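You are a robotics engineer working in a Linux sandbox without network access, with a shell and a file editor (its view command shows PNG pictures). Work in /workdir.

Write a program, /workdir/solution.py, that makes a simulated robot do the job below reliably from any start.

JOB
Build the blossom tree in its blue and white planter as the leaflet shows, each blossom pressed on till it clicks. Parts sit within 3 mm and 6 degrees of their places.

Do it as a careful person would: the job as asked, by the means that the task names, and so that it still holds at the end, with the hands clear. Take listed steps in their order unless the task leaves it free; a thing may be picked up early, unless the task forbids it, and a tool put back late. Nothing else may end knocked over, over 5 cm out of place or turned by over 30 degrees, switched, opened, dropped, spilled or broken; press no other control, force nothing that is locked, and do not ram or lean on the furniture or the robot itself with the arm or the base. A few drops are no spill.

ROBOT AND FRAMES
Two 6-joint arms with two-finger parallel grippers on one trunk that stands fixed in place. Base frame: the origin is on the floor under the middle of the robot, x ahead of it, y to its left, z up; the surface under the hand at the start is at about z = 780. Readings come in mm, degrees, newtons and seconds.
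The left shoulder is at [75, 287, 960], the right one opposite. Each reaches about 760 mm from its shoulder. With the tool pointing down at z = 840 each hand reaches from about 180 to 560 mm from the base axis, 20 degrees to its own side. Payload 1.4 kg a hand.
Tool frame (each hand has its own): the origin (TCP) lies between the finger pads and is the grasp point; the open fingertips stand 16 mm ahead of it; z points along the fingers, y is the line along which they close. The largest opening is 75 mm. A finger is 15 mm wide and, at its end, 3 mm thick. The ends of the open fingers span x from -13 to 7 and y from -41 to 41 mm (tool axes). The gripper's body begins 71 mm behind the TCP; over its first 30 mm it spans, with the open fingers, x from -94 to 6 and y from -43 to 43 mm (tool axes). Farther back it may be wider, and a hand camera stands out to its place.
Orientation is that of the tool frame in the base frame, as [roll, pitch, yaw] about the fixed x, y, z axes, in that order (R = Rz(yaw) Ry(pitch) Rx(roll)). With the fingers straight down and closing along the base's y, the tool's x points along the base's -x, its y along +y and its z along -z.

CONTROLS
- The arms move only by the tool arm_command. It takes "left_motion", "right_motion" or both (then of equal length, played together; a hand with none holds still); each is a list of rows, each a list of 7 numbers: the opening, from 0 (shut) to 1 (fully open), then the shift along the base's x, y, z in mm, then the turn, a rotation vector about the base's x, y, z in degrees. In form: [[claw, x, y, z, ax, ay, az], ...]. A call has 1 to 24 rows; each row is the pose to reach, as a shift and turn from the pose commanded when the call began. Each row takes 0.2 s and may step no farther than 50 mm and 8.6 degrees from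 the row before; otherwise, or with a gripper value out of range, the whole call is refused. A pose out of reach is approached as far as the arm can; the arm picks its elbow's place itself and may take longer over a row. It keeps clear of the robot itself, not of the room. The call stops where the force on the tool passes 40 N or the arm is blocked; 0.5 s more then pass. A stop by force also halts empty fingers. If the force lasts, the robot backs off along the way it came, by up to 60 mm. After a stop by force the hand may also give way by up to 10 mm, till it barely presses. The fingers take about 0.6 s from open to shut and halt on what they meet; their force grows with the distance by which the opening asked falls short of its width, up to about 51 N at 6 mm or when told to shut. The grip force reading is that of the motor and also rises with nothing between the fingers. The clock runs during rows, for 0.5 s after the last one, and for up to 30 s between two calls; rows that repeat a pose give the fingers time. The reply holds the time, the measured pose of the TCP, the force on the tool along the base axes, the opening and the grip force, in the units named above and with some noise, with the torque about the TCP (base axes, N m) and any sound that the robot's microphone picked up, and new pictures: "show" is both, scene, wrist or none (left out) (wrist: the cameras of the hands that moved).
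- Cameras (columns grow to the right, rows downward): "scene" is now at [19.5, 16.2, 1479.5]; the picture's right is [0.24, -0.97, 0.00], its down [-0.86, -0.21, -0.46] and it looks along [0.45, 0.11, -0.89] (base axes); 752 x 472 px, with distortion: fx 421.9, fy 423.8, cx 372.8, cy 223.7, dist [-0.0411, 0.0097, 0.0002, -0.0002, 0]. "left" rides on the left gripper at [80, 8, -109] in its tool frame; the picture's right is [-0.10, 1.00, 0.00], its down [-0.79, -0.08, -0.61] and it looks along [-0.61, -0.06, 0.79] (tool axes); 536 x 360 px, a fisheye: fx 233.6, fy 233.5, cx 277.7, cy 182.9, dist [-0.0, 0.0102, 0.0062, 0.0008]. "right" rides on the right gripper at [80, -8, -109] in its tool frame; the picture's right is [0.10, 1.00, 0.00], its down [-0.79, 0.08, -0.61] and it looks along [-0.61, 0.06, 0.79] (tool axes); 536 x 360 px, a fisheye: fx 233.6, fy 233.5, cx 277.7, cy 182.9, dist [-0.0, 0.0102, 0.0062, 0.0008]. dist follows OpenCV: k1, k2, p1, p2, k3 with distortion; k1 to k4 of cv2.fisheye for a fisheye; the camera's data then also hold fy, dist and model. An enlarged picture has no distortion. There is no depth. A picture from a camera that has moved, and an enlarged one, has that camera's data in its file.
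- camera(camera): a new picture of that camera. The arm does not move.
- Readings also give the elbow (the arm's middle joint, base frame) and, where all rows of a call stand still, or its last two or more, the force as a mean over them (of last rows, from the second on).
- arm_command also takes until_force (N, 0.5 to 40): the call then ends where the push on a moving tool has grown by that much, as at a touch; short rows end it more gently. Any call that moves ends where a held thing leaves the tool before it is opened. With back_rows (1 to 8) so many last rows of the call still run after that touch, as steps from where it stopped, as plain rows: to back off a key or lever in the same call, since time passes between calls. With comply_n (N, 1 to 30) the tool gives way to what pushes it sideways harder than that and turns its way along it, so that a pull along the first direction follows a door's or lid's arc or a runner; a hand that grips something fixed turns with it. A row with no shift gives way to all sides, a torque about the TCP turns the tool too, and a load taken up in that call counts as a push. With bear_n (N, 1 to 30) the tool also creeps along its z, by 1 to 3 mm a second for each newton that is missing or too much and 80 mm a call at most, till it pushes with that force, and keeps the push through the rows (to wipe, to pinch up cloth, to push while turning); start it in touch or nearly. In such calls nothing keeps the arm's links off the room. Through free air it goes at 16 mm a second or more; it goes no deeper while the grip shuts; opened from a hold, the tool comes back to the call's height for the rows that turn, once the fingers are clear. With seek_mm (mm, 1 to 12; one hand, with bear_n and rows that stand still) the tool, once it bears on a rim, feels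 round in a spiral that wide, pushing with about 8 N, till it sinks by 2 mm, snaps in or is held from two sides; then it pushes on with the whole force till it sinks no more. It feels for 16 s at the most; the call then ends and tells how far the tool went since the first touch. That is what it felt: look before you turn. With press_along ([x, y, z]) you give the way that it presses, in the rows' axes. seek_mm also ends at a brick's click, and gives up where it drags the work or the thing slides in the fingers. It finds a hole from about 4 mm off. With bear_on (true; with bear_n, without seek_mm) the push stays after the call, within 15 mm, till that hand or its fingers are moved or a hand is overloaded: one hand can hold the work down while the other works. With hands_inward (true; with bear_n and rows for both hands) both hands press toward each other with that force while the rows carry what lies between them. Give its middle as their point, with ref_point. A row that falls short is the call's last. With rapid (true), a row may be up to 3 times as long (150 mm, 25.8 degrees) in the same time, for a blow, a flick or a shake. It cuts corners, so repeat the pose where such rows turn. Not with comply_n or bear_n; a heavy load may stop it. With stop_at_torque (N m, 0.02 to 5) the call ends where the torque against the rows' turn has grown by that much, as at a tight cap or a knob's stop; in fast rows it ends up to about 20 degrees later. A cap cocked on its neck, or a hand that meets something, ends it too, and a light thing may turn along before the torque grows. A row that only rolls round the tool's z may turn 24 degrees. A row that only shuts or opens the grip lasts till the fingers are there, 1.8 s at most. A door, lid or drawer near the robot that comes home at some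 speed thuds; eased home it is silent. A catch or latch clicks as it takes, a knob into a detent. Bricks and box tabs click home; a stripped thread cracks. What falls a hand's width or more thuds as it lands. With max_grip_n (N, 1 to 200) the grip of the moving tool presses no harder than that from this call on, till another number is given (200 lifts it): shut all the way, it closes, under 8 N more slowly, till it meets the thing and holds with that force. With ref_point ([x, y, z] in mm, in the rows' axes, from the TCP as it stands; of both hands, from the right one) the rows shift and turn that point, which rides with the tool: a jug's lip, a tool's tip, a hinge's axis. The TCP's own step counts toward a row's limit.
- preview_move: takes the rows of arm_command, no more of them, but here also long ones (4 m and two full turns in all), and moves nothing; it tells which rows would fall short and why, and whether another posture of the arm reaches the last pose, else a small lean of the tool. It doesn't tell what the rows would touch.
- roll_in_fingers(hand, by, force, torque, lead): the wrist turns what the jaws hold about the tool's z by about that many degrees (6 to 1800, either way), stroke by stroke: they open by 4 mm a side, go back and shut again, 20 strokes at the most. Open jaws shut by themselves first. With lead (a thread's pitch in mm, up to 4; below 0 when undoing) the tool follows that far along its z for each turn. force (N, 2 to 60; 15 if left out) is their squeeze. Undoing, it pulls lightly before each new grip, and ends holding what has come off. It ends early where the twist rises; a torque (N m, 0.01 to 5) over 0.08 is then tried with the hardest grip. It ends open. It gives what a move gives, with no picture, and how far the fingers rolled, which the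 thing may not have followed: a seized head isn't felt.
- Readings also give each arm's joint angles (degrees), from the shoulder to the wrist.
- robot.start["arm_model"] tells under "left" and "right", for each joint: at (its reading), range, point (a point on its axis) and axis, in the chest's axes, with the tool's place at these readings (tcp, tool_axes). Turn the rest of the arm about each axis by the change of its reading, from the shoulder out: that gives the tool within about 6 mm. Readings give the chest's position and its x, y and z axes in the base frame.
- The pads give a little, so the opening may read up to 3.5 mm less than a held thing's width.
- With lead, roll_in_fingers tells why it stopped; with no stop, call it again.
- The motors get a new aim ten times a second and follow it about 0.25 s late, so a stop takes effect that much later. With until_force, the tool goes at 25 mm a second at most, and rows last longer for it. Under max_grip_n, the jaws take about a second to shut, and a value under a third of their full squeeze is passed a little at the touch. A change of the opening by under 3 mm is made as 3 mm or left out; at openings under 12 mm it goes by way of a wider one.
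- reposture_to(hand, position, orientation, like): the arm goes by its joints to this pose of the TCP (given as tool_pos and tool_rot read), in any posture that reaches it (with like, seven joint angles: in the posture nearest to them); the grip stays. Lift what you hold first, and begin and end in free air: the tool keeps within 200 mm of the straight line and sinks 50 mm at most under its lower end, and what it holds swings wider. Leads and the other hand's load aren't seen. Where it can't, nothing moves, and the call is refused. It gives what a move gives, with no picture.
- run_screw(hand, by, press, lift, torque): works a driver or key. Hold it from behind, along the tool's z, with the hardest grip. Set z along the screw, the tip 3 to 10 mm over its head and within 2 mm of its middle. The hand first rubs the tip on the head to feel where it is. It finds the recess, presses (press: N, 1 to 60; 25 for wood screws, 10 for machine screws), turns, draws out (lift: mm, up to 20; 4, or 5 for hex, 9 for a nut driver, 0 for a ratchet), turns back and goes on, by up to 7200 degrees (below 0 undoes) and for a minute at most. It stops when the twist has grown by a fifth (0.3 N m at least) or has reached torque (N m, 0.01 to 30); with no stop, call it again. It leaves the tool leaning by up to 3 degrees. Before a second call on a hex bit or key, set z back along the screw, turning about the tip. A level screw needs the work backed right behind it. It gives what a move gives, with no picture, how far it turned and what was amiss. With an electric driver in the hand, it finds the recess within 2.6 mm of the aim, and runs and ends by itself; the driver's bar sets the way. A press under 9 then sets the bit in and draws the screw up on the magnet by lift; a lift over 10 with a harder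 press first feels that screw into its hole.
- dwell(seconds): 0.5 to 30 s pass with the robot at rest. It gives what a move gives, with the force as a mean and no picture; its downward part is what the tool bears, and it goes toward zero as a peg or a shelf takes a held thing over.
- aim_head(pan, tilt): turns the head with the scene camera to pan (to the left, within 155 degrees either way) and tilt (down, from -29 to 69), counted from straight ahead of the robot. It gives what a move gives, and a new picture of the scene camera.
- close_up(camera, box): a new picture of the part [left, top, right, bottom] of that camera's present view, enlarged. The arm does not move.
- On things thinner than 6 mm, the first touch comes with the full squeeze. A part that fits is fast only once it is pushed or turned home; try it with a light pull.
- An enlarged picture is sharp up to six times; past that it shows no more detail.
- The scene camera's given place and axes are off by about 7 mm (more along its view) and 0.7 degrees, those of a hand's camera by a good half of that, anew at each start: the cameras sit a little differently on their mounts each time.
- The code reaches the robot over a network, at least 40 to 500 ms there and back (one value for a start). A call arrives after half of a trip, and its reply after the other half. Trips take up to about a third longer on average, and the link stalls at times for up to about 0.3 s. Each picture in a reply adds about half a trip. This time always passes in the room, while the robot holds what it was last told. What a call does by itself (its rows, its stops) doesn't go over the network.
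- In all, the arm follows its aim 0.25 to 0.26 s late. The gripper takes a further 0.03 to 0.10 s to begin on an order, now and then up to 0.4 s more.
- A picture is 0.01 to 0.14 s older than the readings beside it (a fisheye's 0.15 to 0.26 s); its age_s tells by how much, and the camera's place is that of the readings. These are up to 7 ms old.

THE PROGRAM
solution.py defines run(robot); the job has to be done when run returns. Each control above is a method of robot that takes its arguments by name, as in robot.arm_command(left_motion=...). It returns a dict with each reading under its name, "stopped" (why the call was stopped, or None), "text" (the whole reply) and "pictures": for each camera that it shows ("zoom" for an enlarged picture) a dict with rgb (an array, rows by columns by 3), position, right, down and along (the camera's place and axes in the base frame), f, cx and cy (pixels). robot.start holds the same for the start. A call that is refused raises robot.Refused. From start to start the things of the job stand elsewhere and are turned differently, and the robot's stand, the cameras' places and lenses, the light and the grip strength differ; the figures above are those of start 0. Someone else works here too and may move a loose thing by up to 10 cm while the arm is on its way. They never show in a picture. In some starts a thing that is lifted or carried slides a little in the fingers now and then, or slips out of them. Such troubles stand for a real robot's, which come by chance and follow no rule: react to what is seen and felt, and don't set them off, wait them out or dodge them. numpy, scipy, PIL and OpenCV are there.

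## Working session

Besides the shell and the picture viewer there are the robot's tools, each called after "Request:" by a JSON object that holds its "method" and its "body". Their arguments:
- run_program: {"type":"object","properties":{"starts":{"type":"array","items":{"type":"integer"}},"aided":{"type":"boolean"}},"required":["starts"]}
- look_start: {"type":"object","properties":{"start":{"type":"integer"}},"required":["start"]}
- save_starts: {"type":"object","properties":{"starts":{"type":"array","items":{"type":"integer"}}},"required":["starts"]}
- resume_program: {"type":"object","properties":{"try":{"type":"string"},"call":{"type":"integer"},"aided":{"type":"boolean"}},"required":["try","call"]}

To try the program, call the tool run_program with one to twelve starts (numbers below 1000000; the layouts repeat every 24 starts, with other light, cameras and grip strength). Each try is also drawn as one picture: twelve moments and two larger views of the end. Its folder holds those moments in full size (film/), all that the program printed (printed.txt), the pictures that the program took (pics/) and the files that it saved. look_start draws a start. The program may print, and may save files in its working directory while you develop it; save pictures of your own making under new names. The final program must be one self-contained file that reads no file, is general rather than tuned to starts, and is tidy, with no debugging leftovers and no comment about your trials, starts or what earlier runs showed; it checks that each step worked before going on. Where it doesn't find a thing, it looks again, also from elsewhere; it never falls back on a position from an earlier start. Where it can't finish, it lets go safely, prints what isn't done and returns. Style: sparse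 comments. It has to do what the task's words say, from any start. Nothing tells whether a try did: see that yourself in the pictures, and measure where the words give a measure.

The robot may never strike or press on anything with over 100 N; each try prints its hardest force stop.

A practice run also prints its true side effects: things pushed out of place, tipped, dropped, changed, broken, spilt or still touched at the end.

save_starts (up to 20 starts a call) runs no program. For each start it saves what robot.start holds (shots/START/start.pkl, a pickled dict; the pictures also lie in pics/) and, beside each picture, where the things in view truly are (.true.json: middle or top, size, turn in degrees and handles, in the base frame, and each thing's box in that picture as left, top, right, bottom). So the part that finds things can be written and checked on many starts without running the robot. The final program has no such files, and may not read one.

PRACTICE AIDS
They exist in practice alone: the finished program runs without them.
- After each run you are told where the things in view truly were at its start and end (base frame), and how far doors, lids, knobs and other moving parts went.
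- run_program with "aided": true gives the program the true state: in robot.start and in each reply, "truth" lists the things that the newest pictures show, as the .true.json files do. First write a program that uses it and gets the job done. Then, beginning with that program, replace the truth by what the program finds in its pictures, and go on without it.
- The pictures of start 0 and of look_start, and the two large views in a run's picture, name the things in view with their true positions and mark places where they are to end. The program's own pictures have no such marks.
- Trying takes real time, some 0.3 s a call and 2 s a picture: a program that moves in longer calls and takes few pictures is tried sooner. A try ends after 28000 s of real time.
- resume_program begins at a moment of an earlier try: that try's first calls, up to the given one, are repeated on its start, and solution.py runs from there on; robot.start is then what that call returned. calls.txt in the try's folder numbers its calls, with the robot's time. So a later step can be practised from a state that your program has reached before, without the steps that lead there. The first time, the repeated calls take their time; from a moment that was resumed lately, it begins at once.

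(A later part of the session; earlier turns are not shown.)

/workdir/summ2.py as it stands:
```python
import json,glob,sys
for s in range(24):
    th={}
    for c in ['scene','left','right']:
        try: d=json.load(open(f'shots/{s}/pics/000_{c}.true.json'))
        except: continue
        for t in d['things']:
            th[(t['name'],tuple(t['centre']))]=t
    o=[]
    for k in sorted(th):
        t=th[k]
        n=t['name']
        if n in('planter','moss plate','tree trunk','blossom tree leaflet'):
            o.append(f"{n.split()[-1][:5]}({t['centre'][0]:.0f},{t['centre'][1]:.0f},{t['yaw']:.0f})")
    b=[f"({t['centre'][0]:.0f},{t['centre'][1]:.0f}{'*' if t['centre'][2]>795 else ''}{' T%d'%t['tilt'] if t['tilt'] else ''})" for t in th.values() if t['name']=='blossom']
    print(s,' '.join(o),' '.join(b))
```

View /workdir/runs/004_start1/film.png

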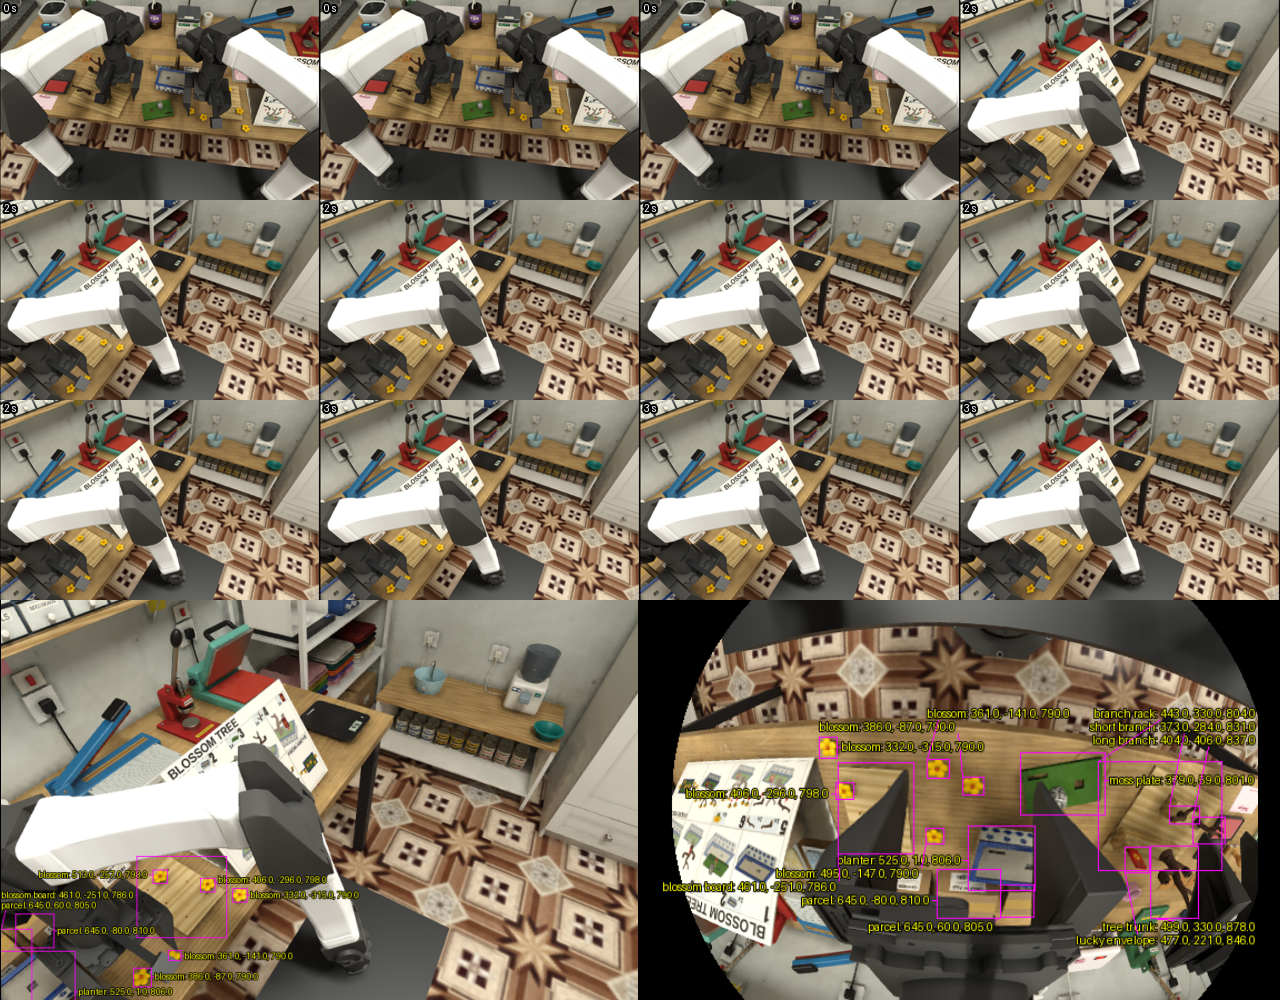

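```bash
cd /workdir; cat > solution.py <<'E'
import numpy as np
from scipy.spatial.transform import Rotation as Rot
def run(robot):
    # raise right hand and turn it
    r=robot.arm_command(right_motion=[[1,0,0,20*i,0,0,0] for i in range(1,6)])
    r=robot.reposture_to(hand='right',position=[200,-400,1130],orientation=[180,-10,150])
    r=robot.arm_command(right_motion=[[1,0,0,0,0,0,0]],show='both')
    print(r['text'])
    for b in ([100,0,400,200],):
        r=robot.close_up(camera='right',box=b)
    r=robot.aim_head(pan=-55,tilt=45)
E
```

```text
(no output)
```

Request:
{"method": "run_program", "body": {"starts": [0]}}

```text
start 0: the program crashed; ended at 1 s after 2 calls; force stops 0; side effects: none; picture: runs/005_start0/film.png
truly, at the start (base frame, mm): planter middle [404.0, 40.0, 806.0], turned -91.0 degrees; moss plate middle [279.0, 18.0, 801.0], turned -99.0 degrees; tree trunk middle [418.0, 352.0, 878.0], turned -106.0 degrees; lucky envelope middle [387.0, 245.0, 846.0], turned -106.0 degrees; long branch middle [330.0, 435.0, 837.0], turned -106.0 degrees; short branch middle [289.0, 317.0, 831.0], turned -106.0 degrees; blossom middle [429.0, -125.0, 790.0], turned 97.0 degrees; blossom middle [274.0, -110.0, 790.0], turned -65.0 degrees; blossom middle [328.0, -301.0, 791.0], turned 144.0 degrees; blossom middle [228.0, -270.0, 790.0], turned 151.0 degrees; blossom middle [353.0, -130.0, 790.0], turned -105.0 degrees; blossom middle [305.0, -198.0, 798.0], turned 153.0 degrees; blossom board middle [365.0, -229.0, 786.0], turned -90.0 degrees; blossom tree leaflet middle [335.0, -555.0, 913.0], turned -94.0 degrees; bead pouch middle [545.0, -280.0, 787.0], turned -90.0 degrees; bead pouch middle [545.0, -375.0, 787.0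], turned -90.0 degrees
truly, at the end (base frame, mm): planter middle [404.0, 40.0, 806.0], turned -91.0 degrees; moss plate middle [279.0, 18.0, 801.0], turned -99.0 degrees; tree trunk middle [418.0, 352.0, 878.0], turned -106.0 degrees; lucky envelope middle [387.0, 245.0, 846.0], turned -106.0 degrees; long branch middle [330.0, 435.0, 837.0], turned -106.0 degrees; short branch middle [289.0, 317.0, 831.0], turned -106.0 degrees; blossom middle [429.0, -125.0, 790.0], turned 97.0 degrees; blossom middle [274.0, -110.0, 790.0], turned -65.0 degrees; blossom middle [328.0, -301.0, 791.0], turned 144.0 degrees; blossom middle [228.0, -270.0, 790.0], turned 151.0 degrees; blossom middle [353.0, -130.0, 790.0], turned -105.0 degrees; blossom middle [305.0, -198.0, 798.0], turned 153.0 degrees; blossom board middle [365.0, -229.0, 786.0], turned -90.0 degrees; blossom tree leaflet middle [335.0, -555.0, 913.0], turned -94.0 degrees; bead pouch middle [545.0, -280.0, 787.0], turned -90.0 degrees; bead pouch middle [545.0, -375.0, 787.0], turned -90.0 degrees
Traceback (most recent call last):
  File "solution.py", line 6, in run
    r=robot.reposture_to(hand='right',position=[200,-400,1130],orientation=[180,-10,150])
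Refused: it found no way there; nothing moved
```

```bash
mkdir -p /workdir/dev; cd /workdir; cat > dev/kin.py <<'E'
import numpy as np, pickle
from scipy.spatial.transform import Rotation as Rot
def rv(v): return Rot.from_rotvec(v).as_matrix()
class Kin:
    def __init__(s,start,hand):
        m=start['arm_model'][hand]
        C=np.array(start['chest axes'],float).T; c=np.array(start['chest position'],float)
        k=[0,1,3,4,5,6]
        s.at=np.array(m['at'])[k]; s.rng=np.array(m['range'])[k]
        s.pt=np.array(m['point'])[k]@C.T+c
        s.ax=np.array(m['axis'])[k]@C.T; s.ax/=np.linalg.norm(s.ax,axis=1)[:,None]
        s.p0=C@np.array(m['tcp'])+c
        u,_,vt=np.linalg.svd(C@np.array(m['tool_axes']).T); s.R0=u@vt
    def fk(s,q,full=False):
        R=np.eye(3);t=np.zeros(3);P=[];A=[]
        for i in range(6):
            P.append(R@s.pt[i]+t);A.append(R@s.ax[i])
            Ri=rv(s.ax[i]*np.radians(q[i]-s.at[i]))
            t=R@(s.pt[i]-Ri@s.pt[i])+t; R=R@Ri
        if full: return R@s.p0+t,R@s.R0,np.array(P),np.array(A)
        return R@s.p0+t,R@s.R0
    def ik(s,p,R,q0=None,n=60):
        q=np.array(s.at if q0 is None else q0,float)
        for _ in range(n):
            pp,RR,P,A=s.fk(q,True)
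            e=np.r_[p-pp,200*Rot.from_matrix(R@RR.T).as_rotvec()]
            if np.linalg.norm(e)<.05:break
            J=np.r_[np.cross(A,pp-P).T,200*A.T]
            d=np.degrees(J.T@np.linalg.solve(J@J.T+25*np.eye(6),e))
            d*=min(1,15/np.abs(d).max())
            q=np.clip(q+d,s.rng[:,0],s.rng[:,1])
        return q,np.linalg.norm(e)
def eul(r): return Rot.from_euler('xyz',r,degrees=True).as_matrix()
E
cd dev; python3 -c "
from kin import *
np.set_printoptions(precision=1,suppress=True)
s=pickle.load(open('../shots/0/start.pkl','rb'))
for h in ['left','right']:
    k=Kin(s,h)
    p,R,P,A=k.fk([0,0,90,0,90,0],True); print(p,R,P,A,sep='\n')
k=Kin(s,'right')
for p,o in [([200,-400,1130],[180,-10,150]),([330,-330,1100],[180,20,90]),([330,-330,1100],[150,0,180]),([330,-380,1080],[180,0,90]),([330,-380,1030],[180,0,90])]:
    print(k.ik(np.array(p),eul(o)), eul(o)[:,2])
"
```

```text
[ 565.2  300.  1240. ]
[[-0. -0.  1.]
 [-0.  1.  0.]
 [-1. -0. -0.]]
[[  59.9  300.   919.1]
 [  79.8  300.   960. ]
 [  79.9  300.  1224.1]
 [ 324.9  300.  1284. ]
 [ 398.9  300.  1323.5]
 [ 434.2  300.  1284. ]]
[[ 0.  0. -1.]
 [ 0.  1.  0.]
 [ 0.  1.  0.]
 [ 0.  1. -0.]
 [ 0.  0.  1.]
 [-1. -0.  0.]]
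[ 565.2 -300.  1240. ]
[[-0. -0.  1.]
 [-0.  1.  0.]
 [-1. -0. -0.]]
[[  59.9 -300.   919.1]
 [  79.9 -300.   960. ]
 [  80.  -300.  1224. ]
 [ 324.9 -300.  1284. ]
 [ 398.9 -300.  1323.5]
 [ 434.2 -300.  1283.9]]
[[ 0.  0.  1.]
 [-0.  1.  0.]
 [-0.  1. -0.]
 [-0.  1.  0.]
 [-0. -0. -1.]
 [ 1.  0. -0.]]
(array([-33.8,   9.7,  20.3,  86.2,  90.7,  -3.8]), np.float64(386.8557650988247)) [-0.2  0.1 -1. ]
(array([ -3.1,   7.5,  63. ,  88. , 110. ,  86.7]), np.float64(112.82473395015485)) [ 0.  -0.3 -0.9]
(array([-20. ,  36.3,   7.2,  88. ,  61.7, -21.9]), np.float64(275.10425303477507)) [ 0.   0.5 -0.9]
(array([-24.6,  10.5,  68. ,  88. ,  90. ,  65.4]), np.float64(73.28098263145162)) [ 0. -0. -1.]
(array([-24.6,   6.4,  86.4,  87.2,  90. ,  65.4]), np.float64(0.00029362499969670246)) [ 0. -0. -1.]
```

```bash
cd /workdir; cat dev/kin.py > solution.py; cat >> solution.py <<'E'
def run(robot):
    k=Kin(robot.start,'right')
    for b in ([0,20,130,150],[100,20,260,150],[0,120,200,280]):
        r=robot.close_up(camera='right',box=b)
    for q in ([0,-10,80,40,90,0],[-40,-10,80,40,90,0],[-90,-10,80,40,90,0]):
        p,R=k.fk(q)
        robot.reposture_to(hand='right',position=p.tolist(),orientation=Rot.from_matrix(R).as_euler('xyz',degrees=True).tolist())
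    r=robot.aim_head(pan=-55,tilt=45)
    r=robot.close_up(camera='scene',box=[226,120,526,330])
    for b in ([250,130,390,240],[370,130,510,240],[250,210,390,320],[370,210,510,320]):
        r=robot.close_up(camera='scene',box=b)
E
```

```text
(no output)
```

Request:
{"method": "run_program", "body": {"starts": [0]}}

```text
start 0: the program ran to its end; ended at 7 s after 12 calls; force stops 0; side effects: none; picture: runs/006_start0/film.png
truly, at the start (base frame, mm): planter middle [404.0, 40.0, 806.0], turned -91.0 degrees; moss plate middle [279.0, 18.0, 801.0], turned -99.0 degrees; tree trunk middle [418.0, 352.0, 878.0], turned -106.0 degrees; lucky envelope middle [387.0, 245.0, 846.0], turned -106.0 degrees; long branch middle [330.0, 435.0, 837.0], turned -106.0 degrees; short branch middle [289.0, 317.0, 831.0], turned -106.0 degrees; blossom middle [429.0, -125.0, 790.0], turned 97.0 degrees; blossom middle [274.0, -110.0, 790.0], turned -65.0 degrees; blossom middle [328.0, -301.0, 791.0], turned 144.0 degrees; blossom middle [228.0, -270.0, 790.0], turned 151.0 degrees; blossom middle [353.0, -130.0, 790.0], turned -105.0 degrees; blossom middle [305.0, -198.0, 798.0], turned 153.0 degrees; blossom board middle [365.0, -229.0, 786.0], turned -90.0 degrees; blossom tree leaflet middle [335.0, -555.0, 913.0], turned -94.0 degrees; bead pouch middle [545.0, -280.0, 787.0], turned -90.0 degrees; bead pouch middle [545.0, -375.0, 787.0], turned -90.0 degrees
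truly, at the end (base frame, mm): planter middle [404.0, 40.0, 806.0], turned -91.0 degrees; moss plate middle [279.0, 18.0, 801.0], turned -99.0 degrees; tree trunk middle [418.0, 352.0, 878.0], turned -106.0 degrees; lucky envelope middle [387.0, 245.0, 846.0], turned -106.0 degrees; long branch middle [330.0, 435.0, 837.0], turned -106.0 degrees; short branch middle [289.0, 317.0, 831.0], turned -106.0 degrees; blossom middle [429.0, -125.0, 790.0], turned 97.0 degrees; blossom middle [274.0, -110.0, 790.0], turned -65.0 degrees; blossom middle [328.0, -301.0, 791.0], turned 144.0 degrees; blossom middle [228.0, -270.0, 790.0], turned 151.0 degrees; blossom middle [353.0, -130.0, 790.0], turned -105.0 degrees; blossom middle [305.0, -198.0, 798.0], turned 153.0 degrees; branch rack middle [362.0, 357.0, 804.0], turned -106.0 degrees; parcel middle [545.0, 110.0, 805.0], turned -90.0 degrees; parcel middle [545.0, -30.0, 810.0], turned -90.0 degrees; blossom board middle [365.0, -229.0, 786.0], turned -90.0 degrees
```

```bash
cd /workdir; ls runs/006_start0/pics | grep png
```

```text
000_left.png
000_right.png
000_scene.png
001_zoom.png
002_zoom.png
003_zoom.png
007_scene.png
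008_zoom.png
009_zoom.png
010_zoom.png
011_zoom.png
012_zoom.png
```

View /workdir/runs/006_start0/pics/005_zoom.png

```text
The path /workdir/runs/006_start0/pics/005_zoom.png does not exist. Please provide a valid path.
```

View /workdir/runs/006_start0/pics/008_zoom.png

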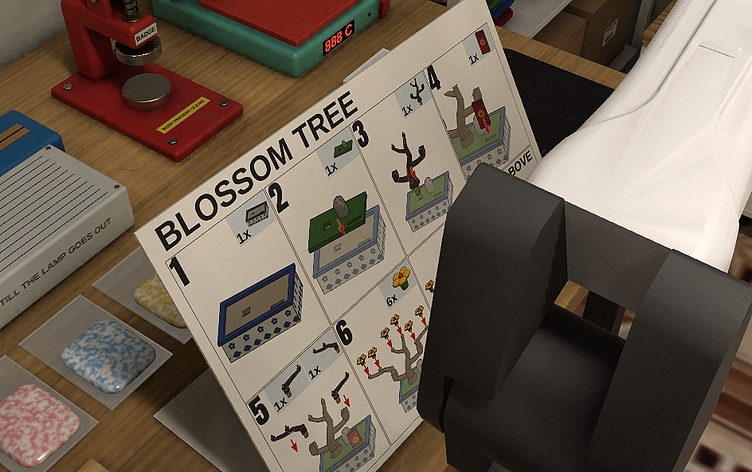

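```bash
cd /workdir; cat dev/kin.py > solution.py; cat >> solution.py <<'E'
def run(robot):
    k=Kin(robot.start,'right')
    for q in ([0,-10,80,40,90,0],[-40,-10,80,40,90,0],[-90,-10,80,40,90,0],[-120,10,70,20,90,0],[-120,40,50,0,90,0]):
        p,R=k.fk(q)
        robot.reposture_to(hand='right',position=p.tolist(),orientation=Rot.from_matrix(R).as_euler('xyz',degrees=True).tolist())
    r=robot.aim_head(pan=-55,tilt=48)
    for y in (90,165,240,315):
      for x in (250,370,):
        r=robot.close_up(camera='scene',box=[x,y,x+130,y+82])
    r=robot.close_up(camera='scene',box=[440,130,570,212])
    r=robot.close_up(camera='scene',box=[440,205,570,287])
E
```

```text
(no output)
```

Request:
{"method": "run_program", "body": {"starts": [0]}}

```text
start 0: the program ran to its end; ended at 9 s after 16 calls; force stops 0; side effects: none; picture: runs/007_start0/film.png
truly, at the start (base frame, mm): planter middle [404.0, 40.0, 806.0], turned -91.0 degrees; moss plate middle [279.0, 18.0, 801.0], turned -99.0 degrees; tree trunk middle [418.0, 352.0, 878.0], turned -106.0 degrees; lucky envelope middle [387.0, 245.0, 846.0], turned -106.0 degrees; long branch middle [330.0, 435.0, 837.0], turned -106.0 degrees; short branch middle [289.0, 317.0, 831.0], turned -106.0 degrees; blossom middle [429.0, -125.0, 790.0], turned 97.0 degrees; blossom middle [274.0, -110.0, 790.0], turned -65.0 degrees; blossom middle [328.0, -301.0, 791.0], turned 144.0 degrees; blossom middle [228.0, -270.0, 790.0], turned 151.0 degrees; blossom middle [353.0, -130.0, 790.0], turned -105.0 degrees; blossom middle [305.0, -198.0, 798.0], turned 153.0 degrees; blossom board middle [365.0, -229.0, 786.0], turned -90.0 degrees; blossom tree leaflet middle [335.0, -555.0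, 913.0], turned -94.0 degrees; bead pouch middle [545.0, -280.0, 787.0], turned -90.0 degrees; bead pouch middle [545.0, -375.0, 787.0], turned -90.0 degrees
truly, at the end (base frame, mm): planter middle [404.0, 40.0, 806.0], turned -91.0 degrees; moss plate middle [279.0, 18.0, 801.0], turned -99.0 degrees; tree trunk middle [418.0, 352.0, 878.0], turned -106.0 degrees; lucky envelope middle [387.0, 245.0, 846.0], turned -106.0 degrees; long branch middle [330.0, 435.0, 837.0], turned -106.0 degrees; short branch middle [289.0, 317.0, 831.0], turned -106.0 degrees; blossom middle [429.0, -125.0, 790.0], turned 97.0 degrees; blossom middle [274.0, -110.0, 790.0], turned -65.0 degrees; blossom middle [328.0, -301.0, 791.0], turned 144.0 degrees; blossom middle [228.0, -270.0, 790.0], turned 151.0 degrees; blossom middle [353.0, -130.0, 790.0], turned -105.0 degrees; blossom middle [305.0, -198.0, 798.0], turned 153.0 degrees; branch rack middle [362.0, 357.0, 804.0], turned -106.0 degrees; parcel middle [545.0, 110.0, 805.0], turned -90.0 degrees; parcel middle [545.0, -30.0, 810.0], turned -90.0 degrees; blossom board middle [365.0, -229.0, 786.0], turned -90.0 degrees
```

```bash
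cd /workdir; cat > dev/cam.py <<'E'
import numpy as np, cv2, json
from PIL import Image
def load(path):
    c=json.load(open(path[:-4]+'.json')); c['rgb']=np.array(Image.open(path).convert('RGB')); return c
def axes(c): return np.array([c['right'],c['down'],c['along']],float)
def project(c,P):
    P=np.asarray(P,float); X=(P-np.array(c['position']))@axes(c).T
    x=X[...,0]/X[...,2]; y=X[...,1]/X[...,2]
    m=c.get('model'); 
    if m=='fisheye':
        r=np.hypot(X[...,0],X[...,1]); th=np.arctan2(r,X[...,2]); k=c['dist']
        td=th*(1+k[0]*th**2+k[1]*th**4+k[2]*th**6+k[3]*th**8); s=td/np.maximum(r,1e-9)
        x=X[...,0]*s;y=X[...,1]*s
    elif m=='radial':
        k1,k2,p1,p2,k3=c['dist']; r2=x*x+y*y; d=1+k1*r2+k2*r2**2+k3*r2**3
        x,y=x*d+2*p1*x*y+p2*(r2+2*x*x), y*d+p1*(r2+2*y*y)+2*p2*x*y
    return np.stack([c['f']*x+c['cx'],c.get('fy',c['f'])*y+c['cy']],-1)
def rays(c,uv):
    uv=np.asarray(uv,float); x=(uv[...,0]-c['cx'])/c['f']; y=(uv[...,1]-c['cy'])/c.get('fy',c['f']); m=c.get('model')
    if m=='fisheye':
        td=np.hypot(x,y); th=td.copy(); k=c['dist']
        for _ in range(8): th=td/(1+k[0]*th**2+k[1]*th**4+k[2]*th**6+k[3]*th**8)
        s=np.sin(th)/np.maximum(td,1e-9); d=np.stack([x*s,y*s,np.cos(th)],-1)
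    else:
        if m=='radial':
            k1,k2,p1,p2,k3=c['dist']; x0,y0=x.copy(),y.copy()
            for _ in range(8):
                r2=x*x+y*y; dd=1+k1*r2+k2*r2**2+k3*r2**3
                x,y=(x0-2*p1*x*y-p2*(r2+2*x*x))/dd,(y0-p1*(r2+2*y*y)-2*p2*x*y)/dd
        d=np.stack([x,y,np.ones_like(x)],-1); d/=np.linalg.norm(d,axis=-1,keepdims=True)
    return d@axes(c)
def onz(c,uv,z):
    d=rays(c,uv); p=np.array(c['position']); return p+d*((z-p[2])/d[...,2])[...,None]
E
cd dev; cat > leaf.py <<'E'
from cam import *
import glob
fs=sorted(glob.glob('../runs/007_start0/pics/*zoom.png'))
yaw=np.radians(-94); 
# leaflet frame
u=np.array([np.cos(yaw+np.pi/2),np.sin(yaw+np.pi/2),0])  # roughly +x
back=np.array([np.cos(yaw),np.sin(yaw),0])
tilt=np.radians(30)
v=back*np.sin(tilt)+np.array([0,0,np.cos(tilt)])
c0=np.array([335,-555,913.])-back*18
S=3.5
a,b=np.meshgrid(np.arange(-230,230,1/S),np.arange(175,-175,-1/S))
P=c0-a[...,None]*u+b[...,None]*v
out=np.zeros(P.shape,np.uint8)
for f in sorted(glob.glob('../runs/007_start0/pics/*scene.png'))[-1:]+fs:
    c=load(f); uv=project(c,P).astype(np.float32)
    im=cv2.remap(c['rgb'],uv[...,0],uv[...,1],cv2.INTER_CUBIC)
    m=(uv[...,0]>2)&(uv[...,0]<749)&(uv[...,1]>2)&(uv[...,1]<469)
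    out[m]=im[m]
Image.fromarray(out).save('leaf.png')
E
python3 leaf.py
```

```text
(no output)
```

View /workdir/dev/leaf.png

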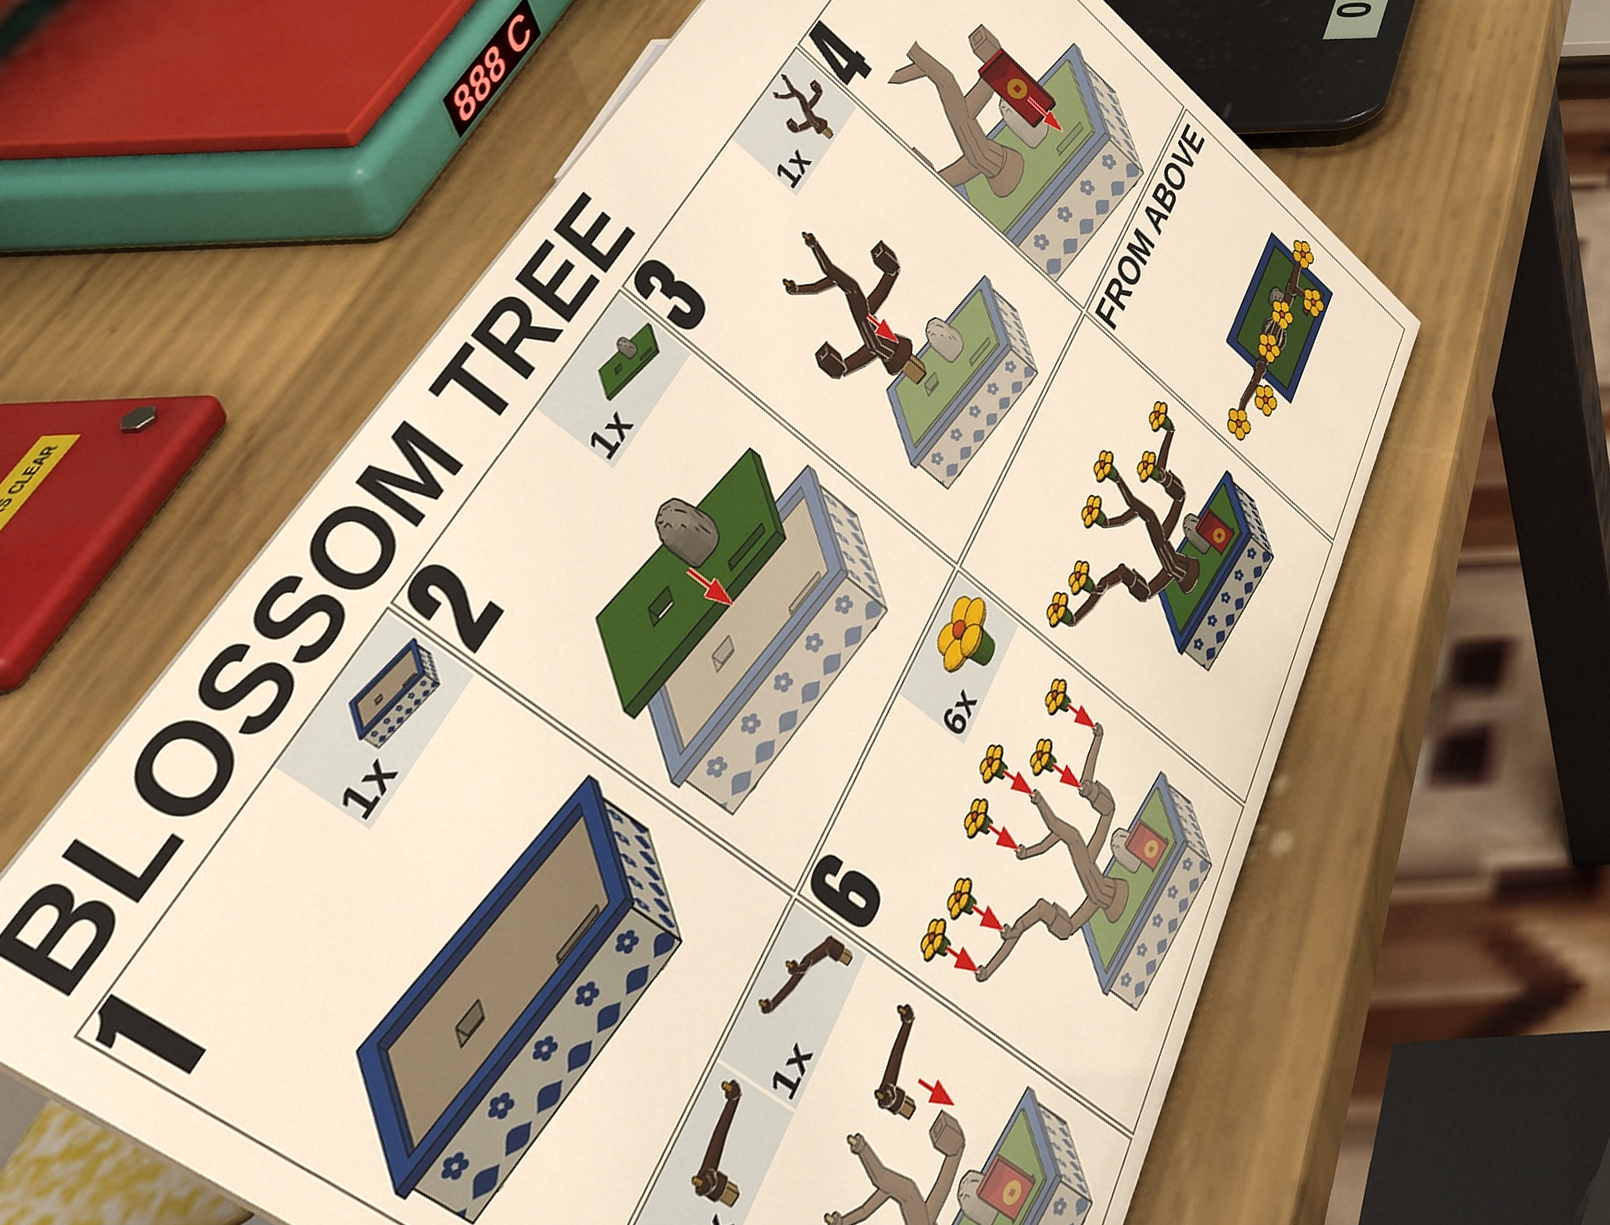

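```bash
cd /workdir/dev; cat > leaf.py <<'E'
from cam import *
import glob
fs=sorted(glob.glob('../runs/007_start0/pics/*zoom.png'))
yaw=np.radians(-94); 
u=np.array([np.cos(yaw),np.sin(yaw),0])
back=np.array([np.cos(yaw+np.pi/2),np.sin(yaw+np.pi/2),0])
tilt=np.radians(28)
v=back*np.sin(tilt)+np.array([0,0,np.cos(tilt)])
c0=np.array([335,-555,913.])-back*22
S=3.8
a,b=np.meshgrid(np.arange(-225,225,1/S),np.arange(130,-165,-1/S))
P=c0+a[...,None]*u+b[...,None]*v
out=np.zeros(P.shape,np.uint8)
for f in sorted(glob.glob('../runs/007_start0/pics/*scene.png'))[-1:]+fs:
    c=load(f); uv=project(c,P).astype(np.float32)
    im=cv2.remap(c['rgb'],uv[...,0],uv[...,1],cv2.INTER_CUBIC)
    m=(uv[...,0]>2)&(uv[...,0]<749)&(uv[...,1]>2)&(uv[...,1]<469)
    out[m]=im[m]
Image.fromarray(out).save('leaf.png')
E
python3 leaf.py
```

```text
(no output)
```

View /workdir/dev/leaf.png

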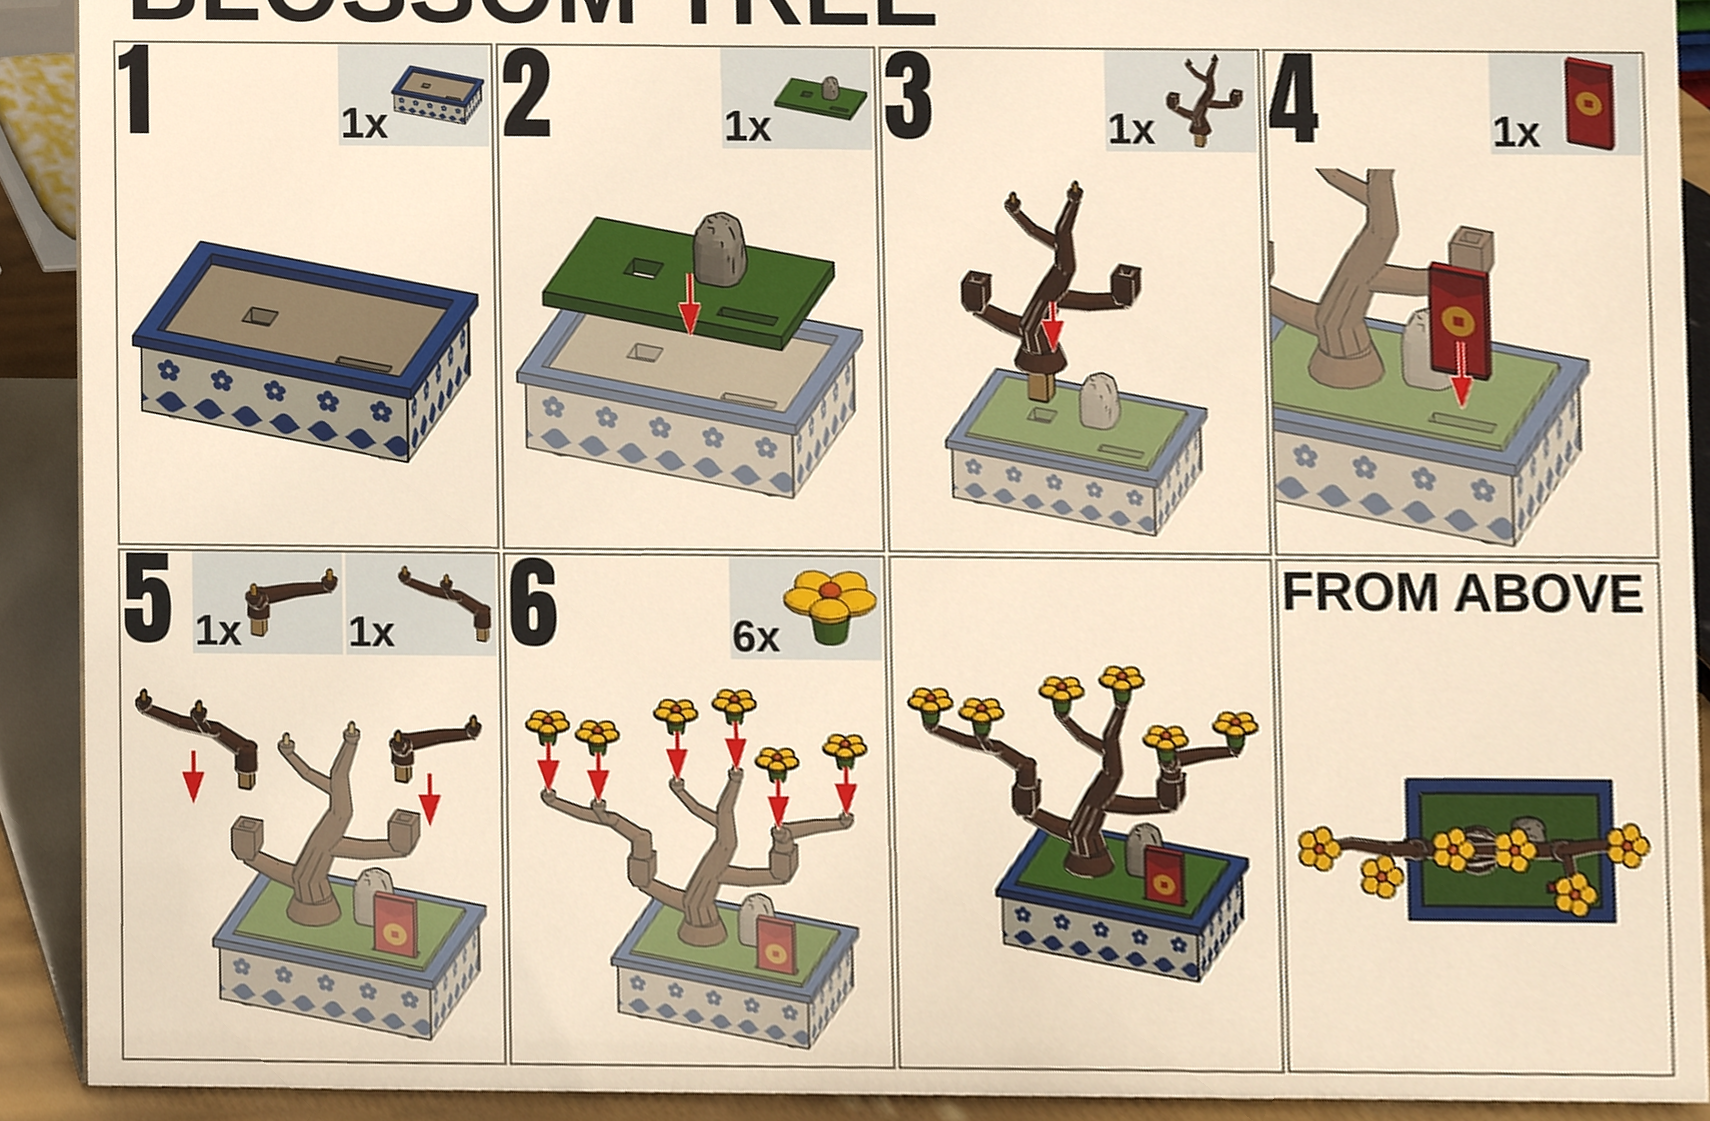

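```bash
cd /workdir/dev
cat > lib0.py <<'E'
import pickle
DOWN=np.diag([-1.,1,-1])
def Rz(a): return rv([0,0,np.radians(a)])
def Ry(a): return rv([0,np.radians(a),0])
def Rx(a): return rv([np.radians(a),0,0])
class Bot:
    def __init__(s,robot):
        s.r=robot; s.last=robot.start; s.n=0; s.log=[]
        st=robot.start if 'arm_model' in robot.start else pickle.load(open('/workdir/shots/0/start.pkl','rb'))
        s.k={h:Kin(st,h) for h in('left','right')}
        s.grip={h:min(1,s.last[h+'_gripper_width']/75) for h in s.k}
    def call(s,name,tag=None,**kw):
        r=getattr(s.r,name)(**kw); s.n+=1
        if 'left_tool_pos' in r: s.last=r
        e={k:v for k,v in r.items() if k!='pictures'}; e['call']=name; e['kw']=kw; e['n']=s.n; e['tag']=tag; e['state']={k:v for k,v in s.last.items() if k not in('pictures','text','truth')}
        s.log.append(e); pickle.dump(s.log,open('log.pkl','wb'))
        return r
    def pose(s,h): return np.array(s.last[h+'_tool_pos']),eul(s.last[h+'_tool_rot'])
    def q(s,h): return np.array(s.last[h+'_joint angles'])[[0,1,3,4,5,6]]
    def rel(s,h,d,w=(0,0,0),g=None,step=35,hold=1,**kw):
        if g is not None: s.grip[h]=g
        d=np.array(d,float); w=np.array(w,float)
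        n=int(max(1,np.ceil(np.linalg.norm(d)/step),np.ceil(np.linalg.norm(w)/8)))
        parts=int(np.ceil((n+hold)/24)); n=int(np.ceil(n/parts))
        for j in range(parts):
            rows=[[s.grip[h],*(d/parts*min(i,n)/n),*(w/parts*min(i,n)/n)] for i in range(1,n+1+hold)]
            r=s.call('arm_command',**{h+'_motion':np.round(rows,3).tolist()},**kw)
            if r['stopped']: print('stopped',s.n,r['stopped']); break
        return r
    def goto(s,h,p,R,**kw):
        p0,R0=s.pose(h)
        q,e=s.k[h].ik(np.array(p,float),R,s.q(h))
        if e>1: print('unreach',s.n,h,p,q.round(),e)
        return s.rel(h,np.array(p)-p0,Rot.from_matrix(R@R0.T).as_rotvec(degrees=True),**kw)
    def joints(s,h,q):
        p,R=s.k[h].fk(q)
        return s.call('reposture_to',hand=h,position=p.tolist(),orientation=Rot.from_matrix(R).as_euler('xyz',degrees=True).tolist())
    def pic(s,c,tag=None): return s.call('camera',tag=tag,camera=c)['pictures'][c]
    def zoom(s,c,cam,P,z,tag=None):
        u,v=project(cam,P); H,W=cam['rgb'].shape[:2]; w,h=W/z/2,H/z/2
        u=np.clip(u,w,W-w); v=np.clip(v,h,H-h)
        return s.call('close_up',tag=tag,camera=c,box=[float(u-w),float(v-h),float(u+w),float(v+h)])['pictures']['zoom']
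E
cat > mk.sh <<'E'
#!/bin/bash
cd /workdir/dev; cat kin.py cam.py lib0.py $1 > ../solution.py
E
chmod +x mk.sh
cat > e1.py <<'E'
def run(robot):
    b=Bot(robot)
    print(robot.start['truth'][:2] if isinstance(robot.start['truth'],list) else robot.start['truth'])
    b.joints('left',[-20,-20,100,50,90,0]); b.joints('right',[-20,-20,100,50,90,0])
    b.call('aim_head',pan=10,tilt=60); c=b.pic('scene')
    for P,z in (([404,40,820],6),([279,18,790],6),([418,352,880],5),([387,245,840],6),([310,380,830],5),([328,-290,790],6)):
        b.zoom('scene',c,P,z)
    b.joints('left',[0,5,92,83,90,0])
    for p,R in (([300,350,960],Ry(-25)@DOWN),([250,330,900],Ry(-35)@DOWN)):
        b.goto('left',p,R); c=b.pic('left')
        print(b.last['left_tool_pos'],b.last['left_tool_rot'])
E
./mk.sh e1.py
```

```text
(no output)
```

Request:
{"method": "run_program", "body": {"starts": [0], "aided": true}}

```text
start 0: the program ran to its end; ended at 9 s after 15 calls; force stops 0; side effects: none; picture: runs/008_start0/film.png
truly, at the start (base frame, mm): planter middle [404.0, 40.0, 806.0], turned -91.0 degrees; moss plate middle [279.0, 18.0, 801.0], turned -99.0 degrees; tree trunk middle [418.0, 352.0, 878.0], turned -106.0 degrees; lucky envelope middle [387.0, 245.0, 846.0], turned -106.0 degrees; long branch middle [330.0, 435.0, 837.0], turned -106.0 degrees; short branch middle [289.0, 317.0, 831.0], turned -106.0 degrees; blossom middle [429.0, -125.0, 790.0], turned 97.0 degrees; blossom middle [274.0, -110.0, 790.0], turned -65.0 degrees; blossom middle [328.0, -301.0, 791.0], turned 144.0 degrees; blossom middle [228.0, -270.0, 790.0], turned 151.0 degrees; blossom middle [353.0, -130.0, 790.0], turned -105.0 degrees; blossom middle [305.0, -198.0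, 798.0], turned 153.0 degrees; blossom board middle [365.0, -229.0, 786.0], turned -90.0 degrees; blossom tree leaflet middle [335.0, -555.0, 913.0], turned -94.0 degrees; bead pouch middle [545.0, -280.0, 787.0], turned -90.0 degrees; bead pouch middle [545.0, -375.0, 787.0], turned -90.0 degrees
truly, at the end (base frame, mm): planter middle [404.0, 40.0, 806.0], turned -91.0 degrees; moss plate middle [279.0, 18.0, 801.0], turned -99.0 degrees; tree trunk middle [418.0, 352.0, 878.0], turned -106.0 degrees; lucky envelope middle [387.0, 245.0, 846.0], turned -106.0 degrees; long branch middle [330.0, 435.0, 837.0], turned -106.0 degrees; short branch middle [289.0, 317.0, 831.0], turned -106.0 degrees; blossom middle [429.0, -125.0, 790.0], turned 97.0 degrees; blossom middle [274.0, -110.0, 790.0], turned -65.0 degrees; blossom middle [328.0, -301.0, 791.0], turned 144.0 degrees; blossom middle [228.0, -270.0, 790.0], turned 151.0 degrees; blossom middle [353.0, -130.0, 790.0], turned -105.0 degrees; blossom middle [305.0, -198.0, 798.0], turned 153.0 degrees; branch rack middle [362.0, 357.0, 804.0], turned -106.0 degrees; blossom tree leaflet middle [335.0, -555.0, 913.0], turned -94.0 degrees; charm mould middle [560.0, 315.0, 793.0], turned 90.0 degrees; ink pad middle [380.0, 610.0, 788.0], turned -90.0 degrees
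[{'name': 'planter', 'centre': [404.0, 40.0, 806.0], 'size': [154.0, 104.0, 52.0], 'yaw': -91.0, 'tilt': 0, 'foot_top_z': [780.0, 832.0]}, {'name': 'moss plate', 'centre': [279.0, 18.0, 801.0], 'size': [132.0, 82.0, 41.0], 'yaw': -99.0, 'tilt': 0, 'foot_top_z': [780.0, 821.0]}]
[286.4, 351.0, 967.3] [178.7, 20.3, -180.0]
[261.0, 336.2, 920.8] [179.8, 30.9, 179.2]
```

```bash
cd /workdir/dev; cat > mont.py <<'E'
import sys,glob
from PIL import Image, ImageDraw
def mont(fs,cols,scale=1,out='m.png'):
    ims=[Image.open(f).convert('RGB') for f in fs]
    w=max(i.width for i in ims);h=max(i.height for i in ims)
    w=int(w*scale);h=int(h*scale)
    M=Image.new('RGB',(w*cols,h*((len(ims)+cols-1)//cols)))
    for k,(i,f) in enumerate(zip(ims,fs)):
        i=i.resize((int(i.width*scale),int(i.height*scale)),Image.LANCZOS); ImageDraw.Draw(i).text((3,3),f.split('/')[-1][:-4],fill=(255,0,255))
        M.paste(i,(k%cols*w,k//cols*h))
    M.save(out)
if __name__=='__main__':
    run=glob.glob(f'/workdir/runs/{int(sys.argv[1]):03d}_*')[0]
    fs=[]
    for a in sys.argv[4:]:
        fs+=sorted(glob.glob(f'{run}/pics/{int(a):03d}_*.png' if a.isdigit() else f'{run}/{a}'))
    mont(fs,int(sys.argv[2]),float(sys.argv[3]),'/workdir/dev/m.png')
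E
ls ../runs/008_start0/pics/*.png | xargs -n1 basename | tr '\n' ' '; python3 mont.py 8 2 1 5 6 7 8 9 10
```

```text
000_left.png 000_right.png 000_scene.png 003_scene.png 004_scene.png 005_zoom.png 006_zoom.png 007_zoom.png 008_zoom.png 009_zoom.png 010_zoom.png 013_left.png 015_left.png 
```

View /workdir/dev/m.png

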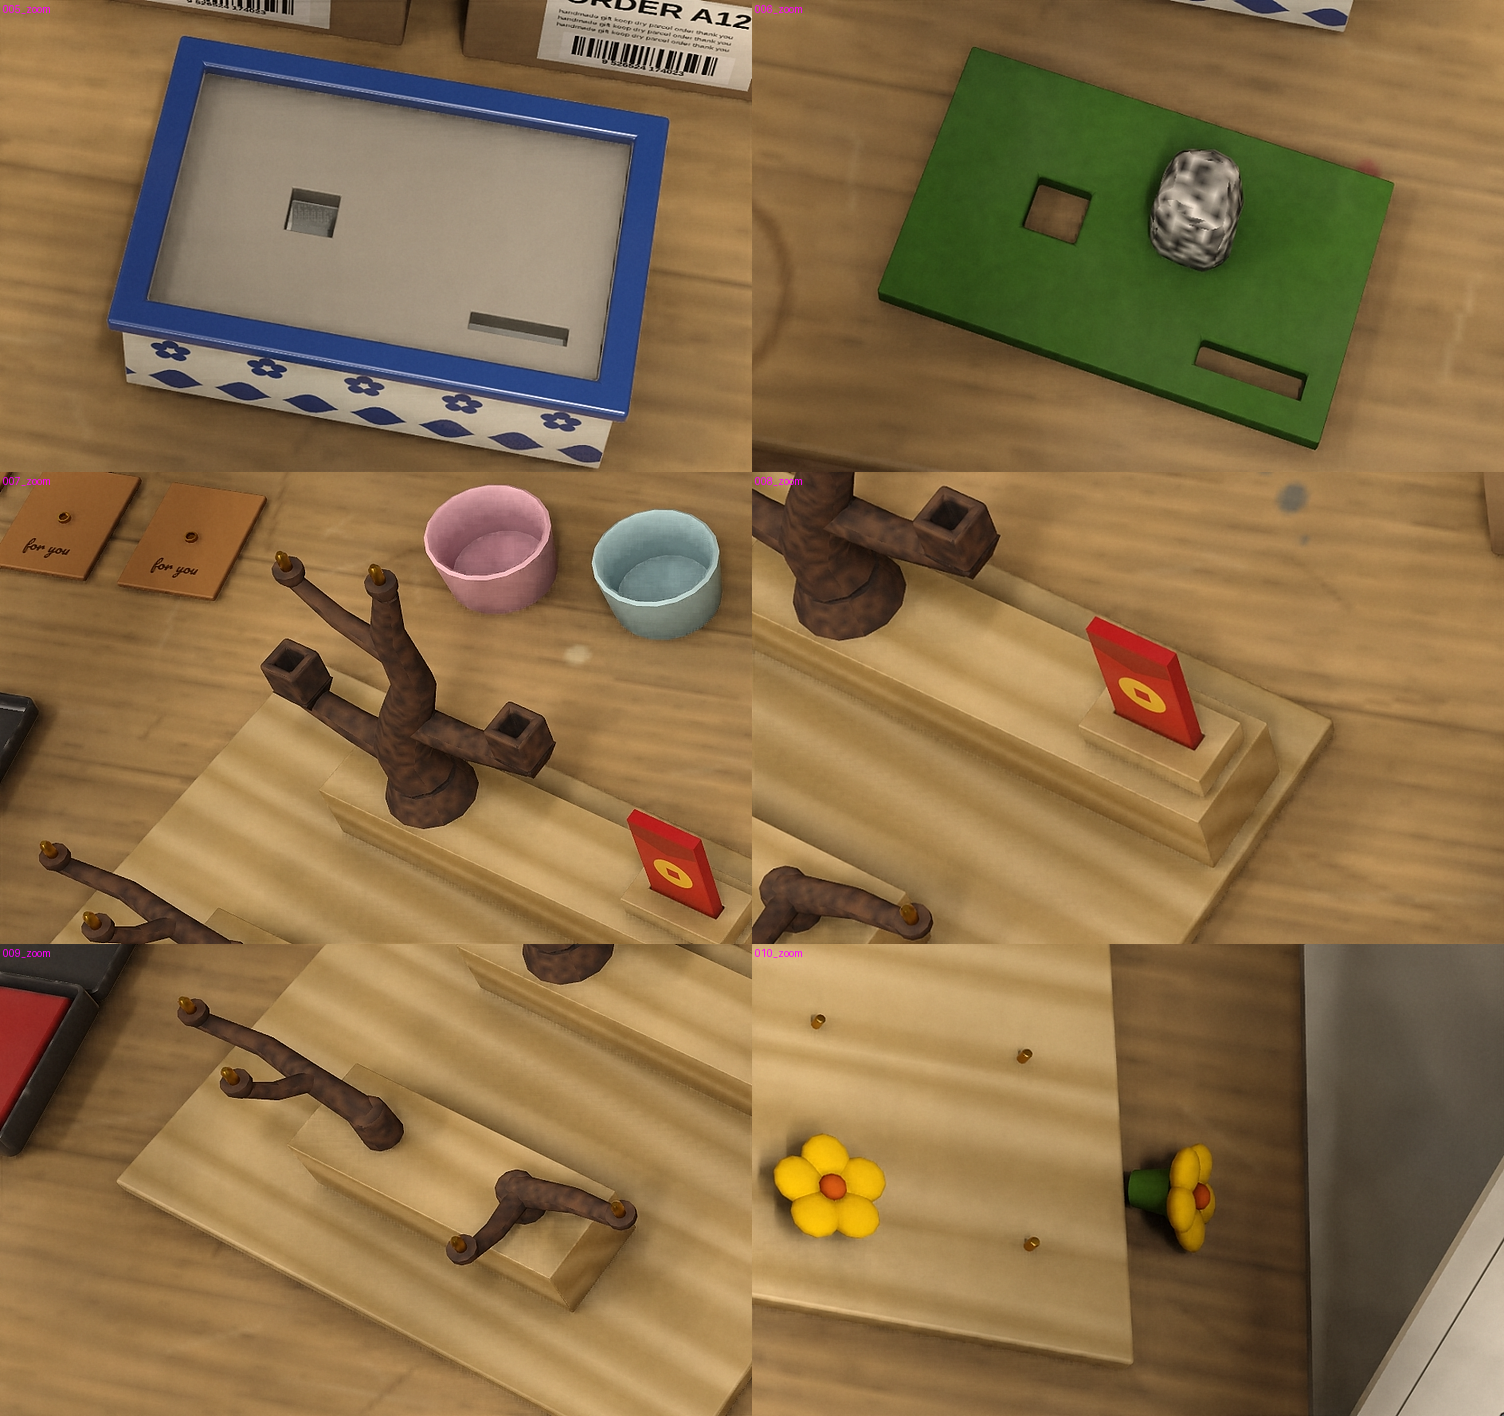

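```bash
cd /workdir/dev; python3 mont.py 8 2 1.3 13 15; cp m.png m1.png; python3 mont.py 8 2 1 4
```

```text
(no output)
```

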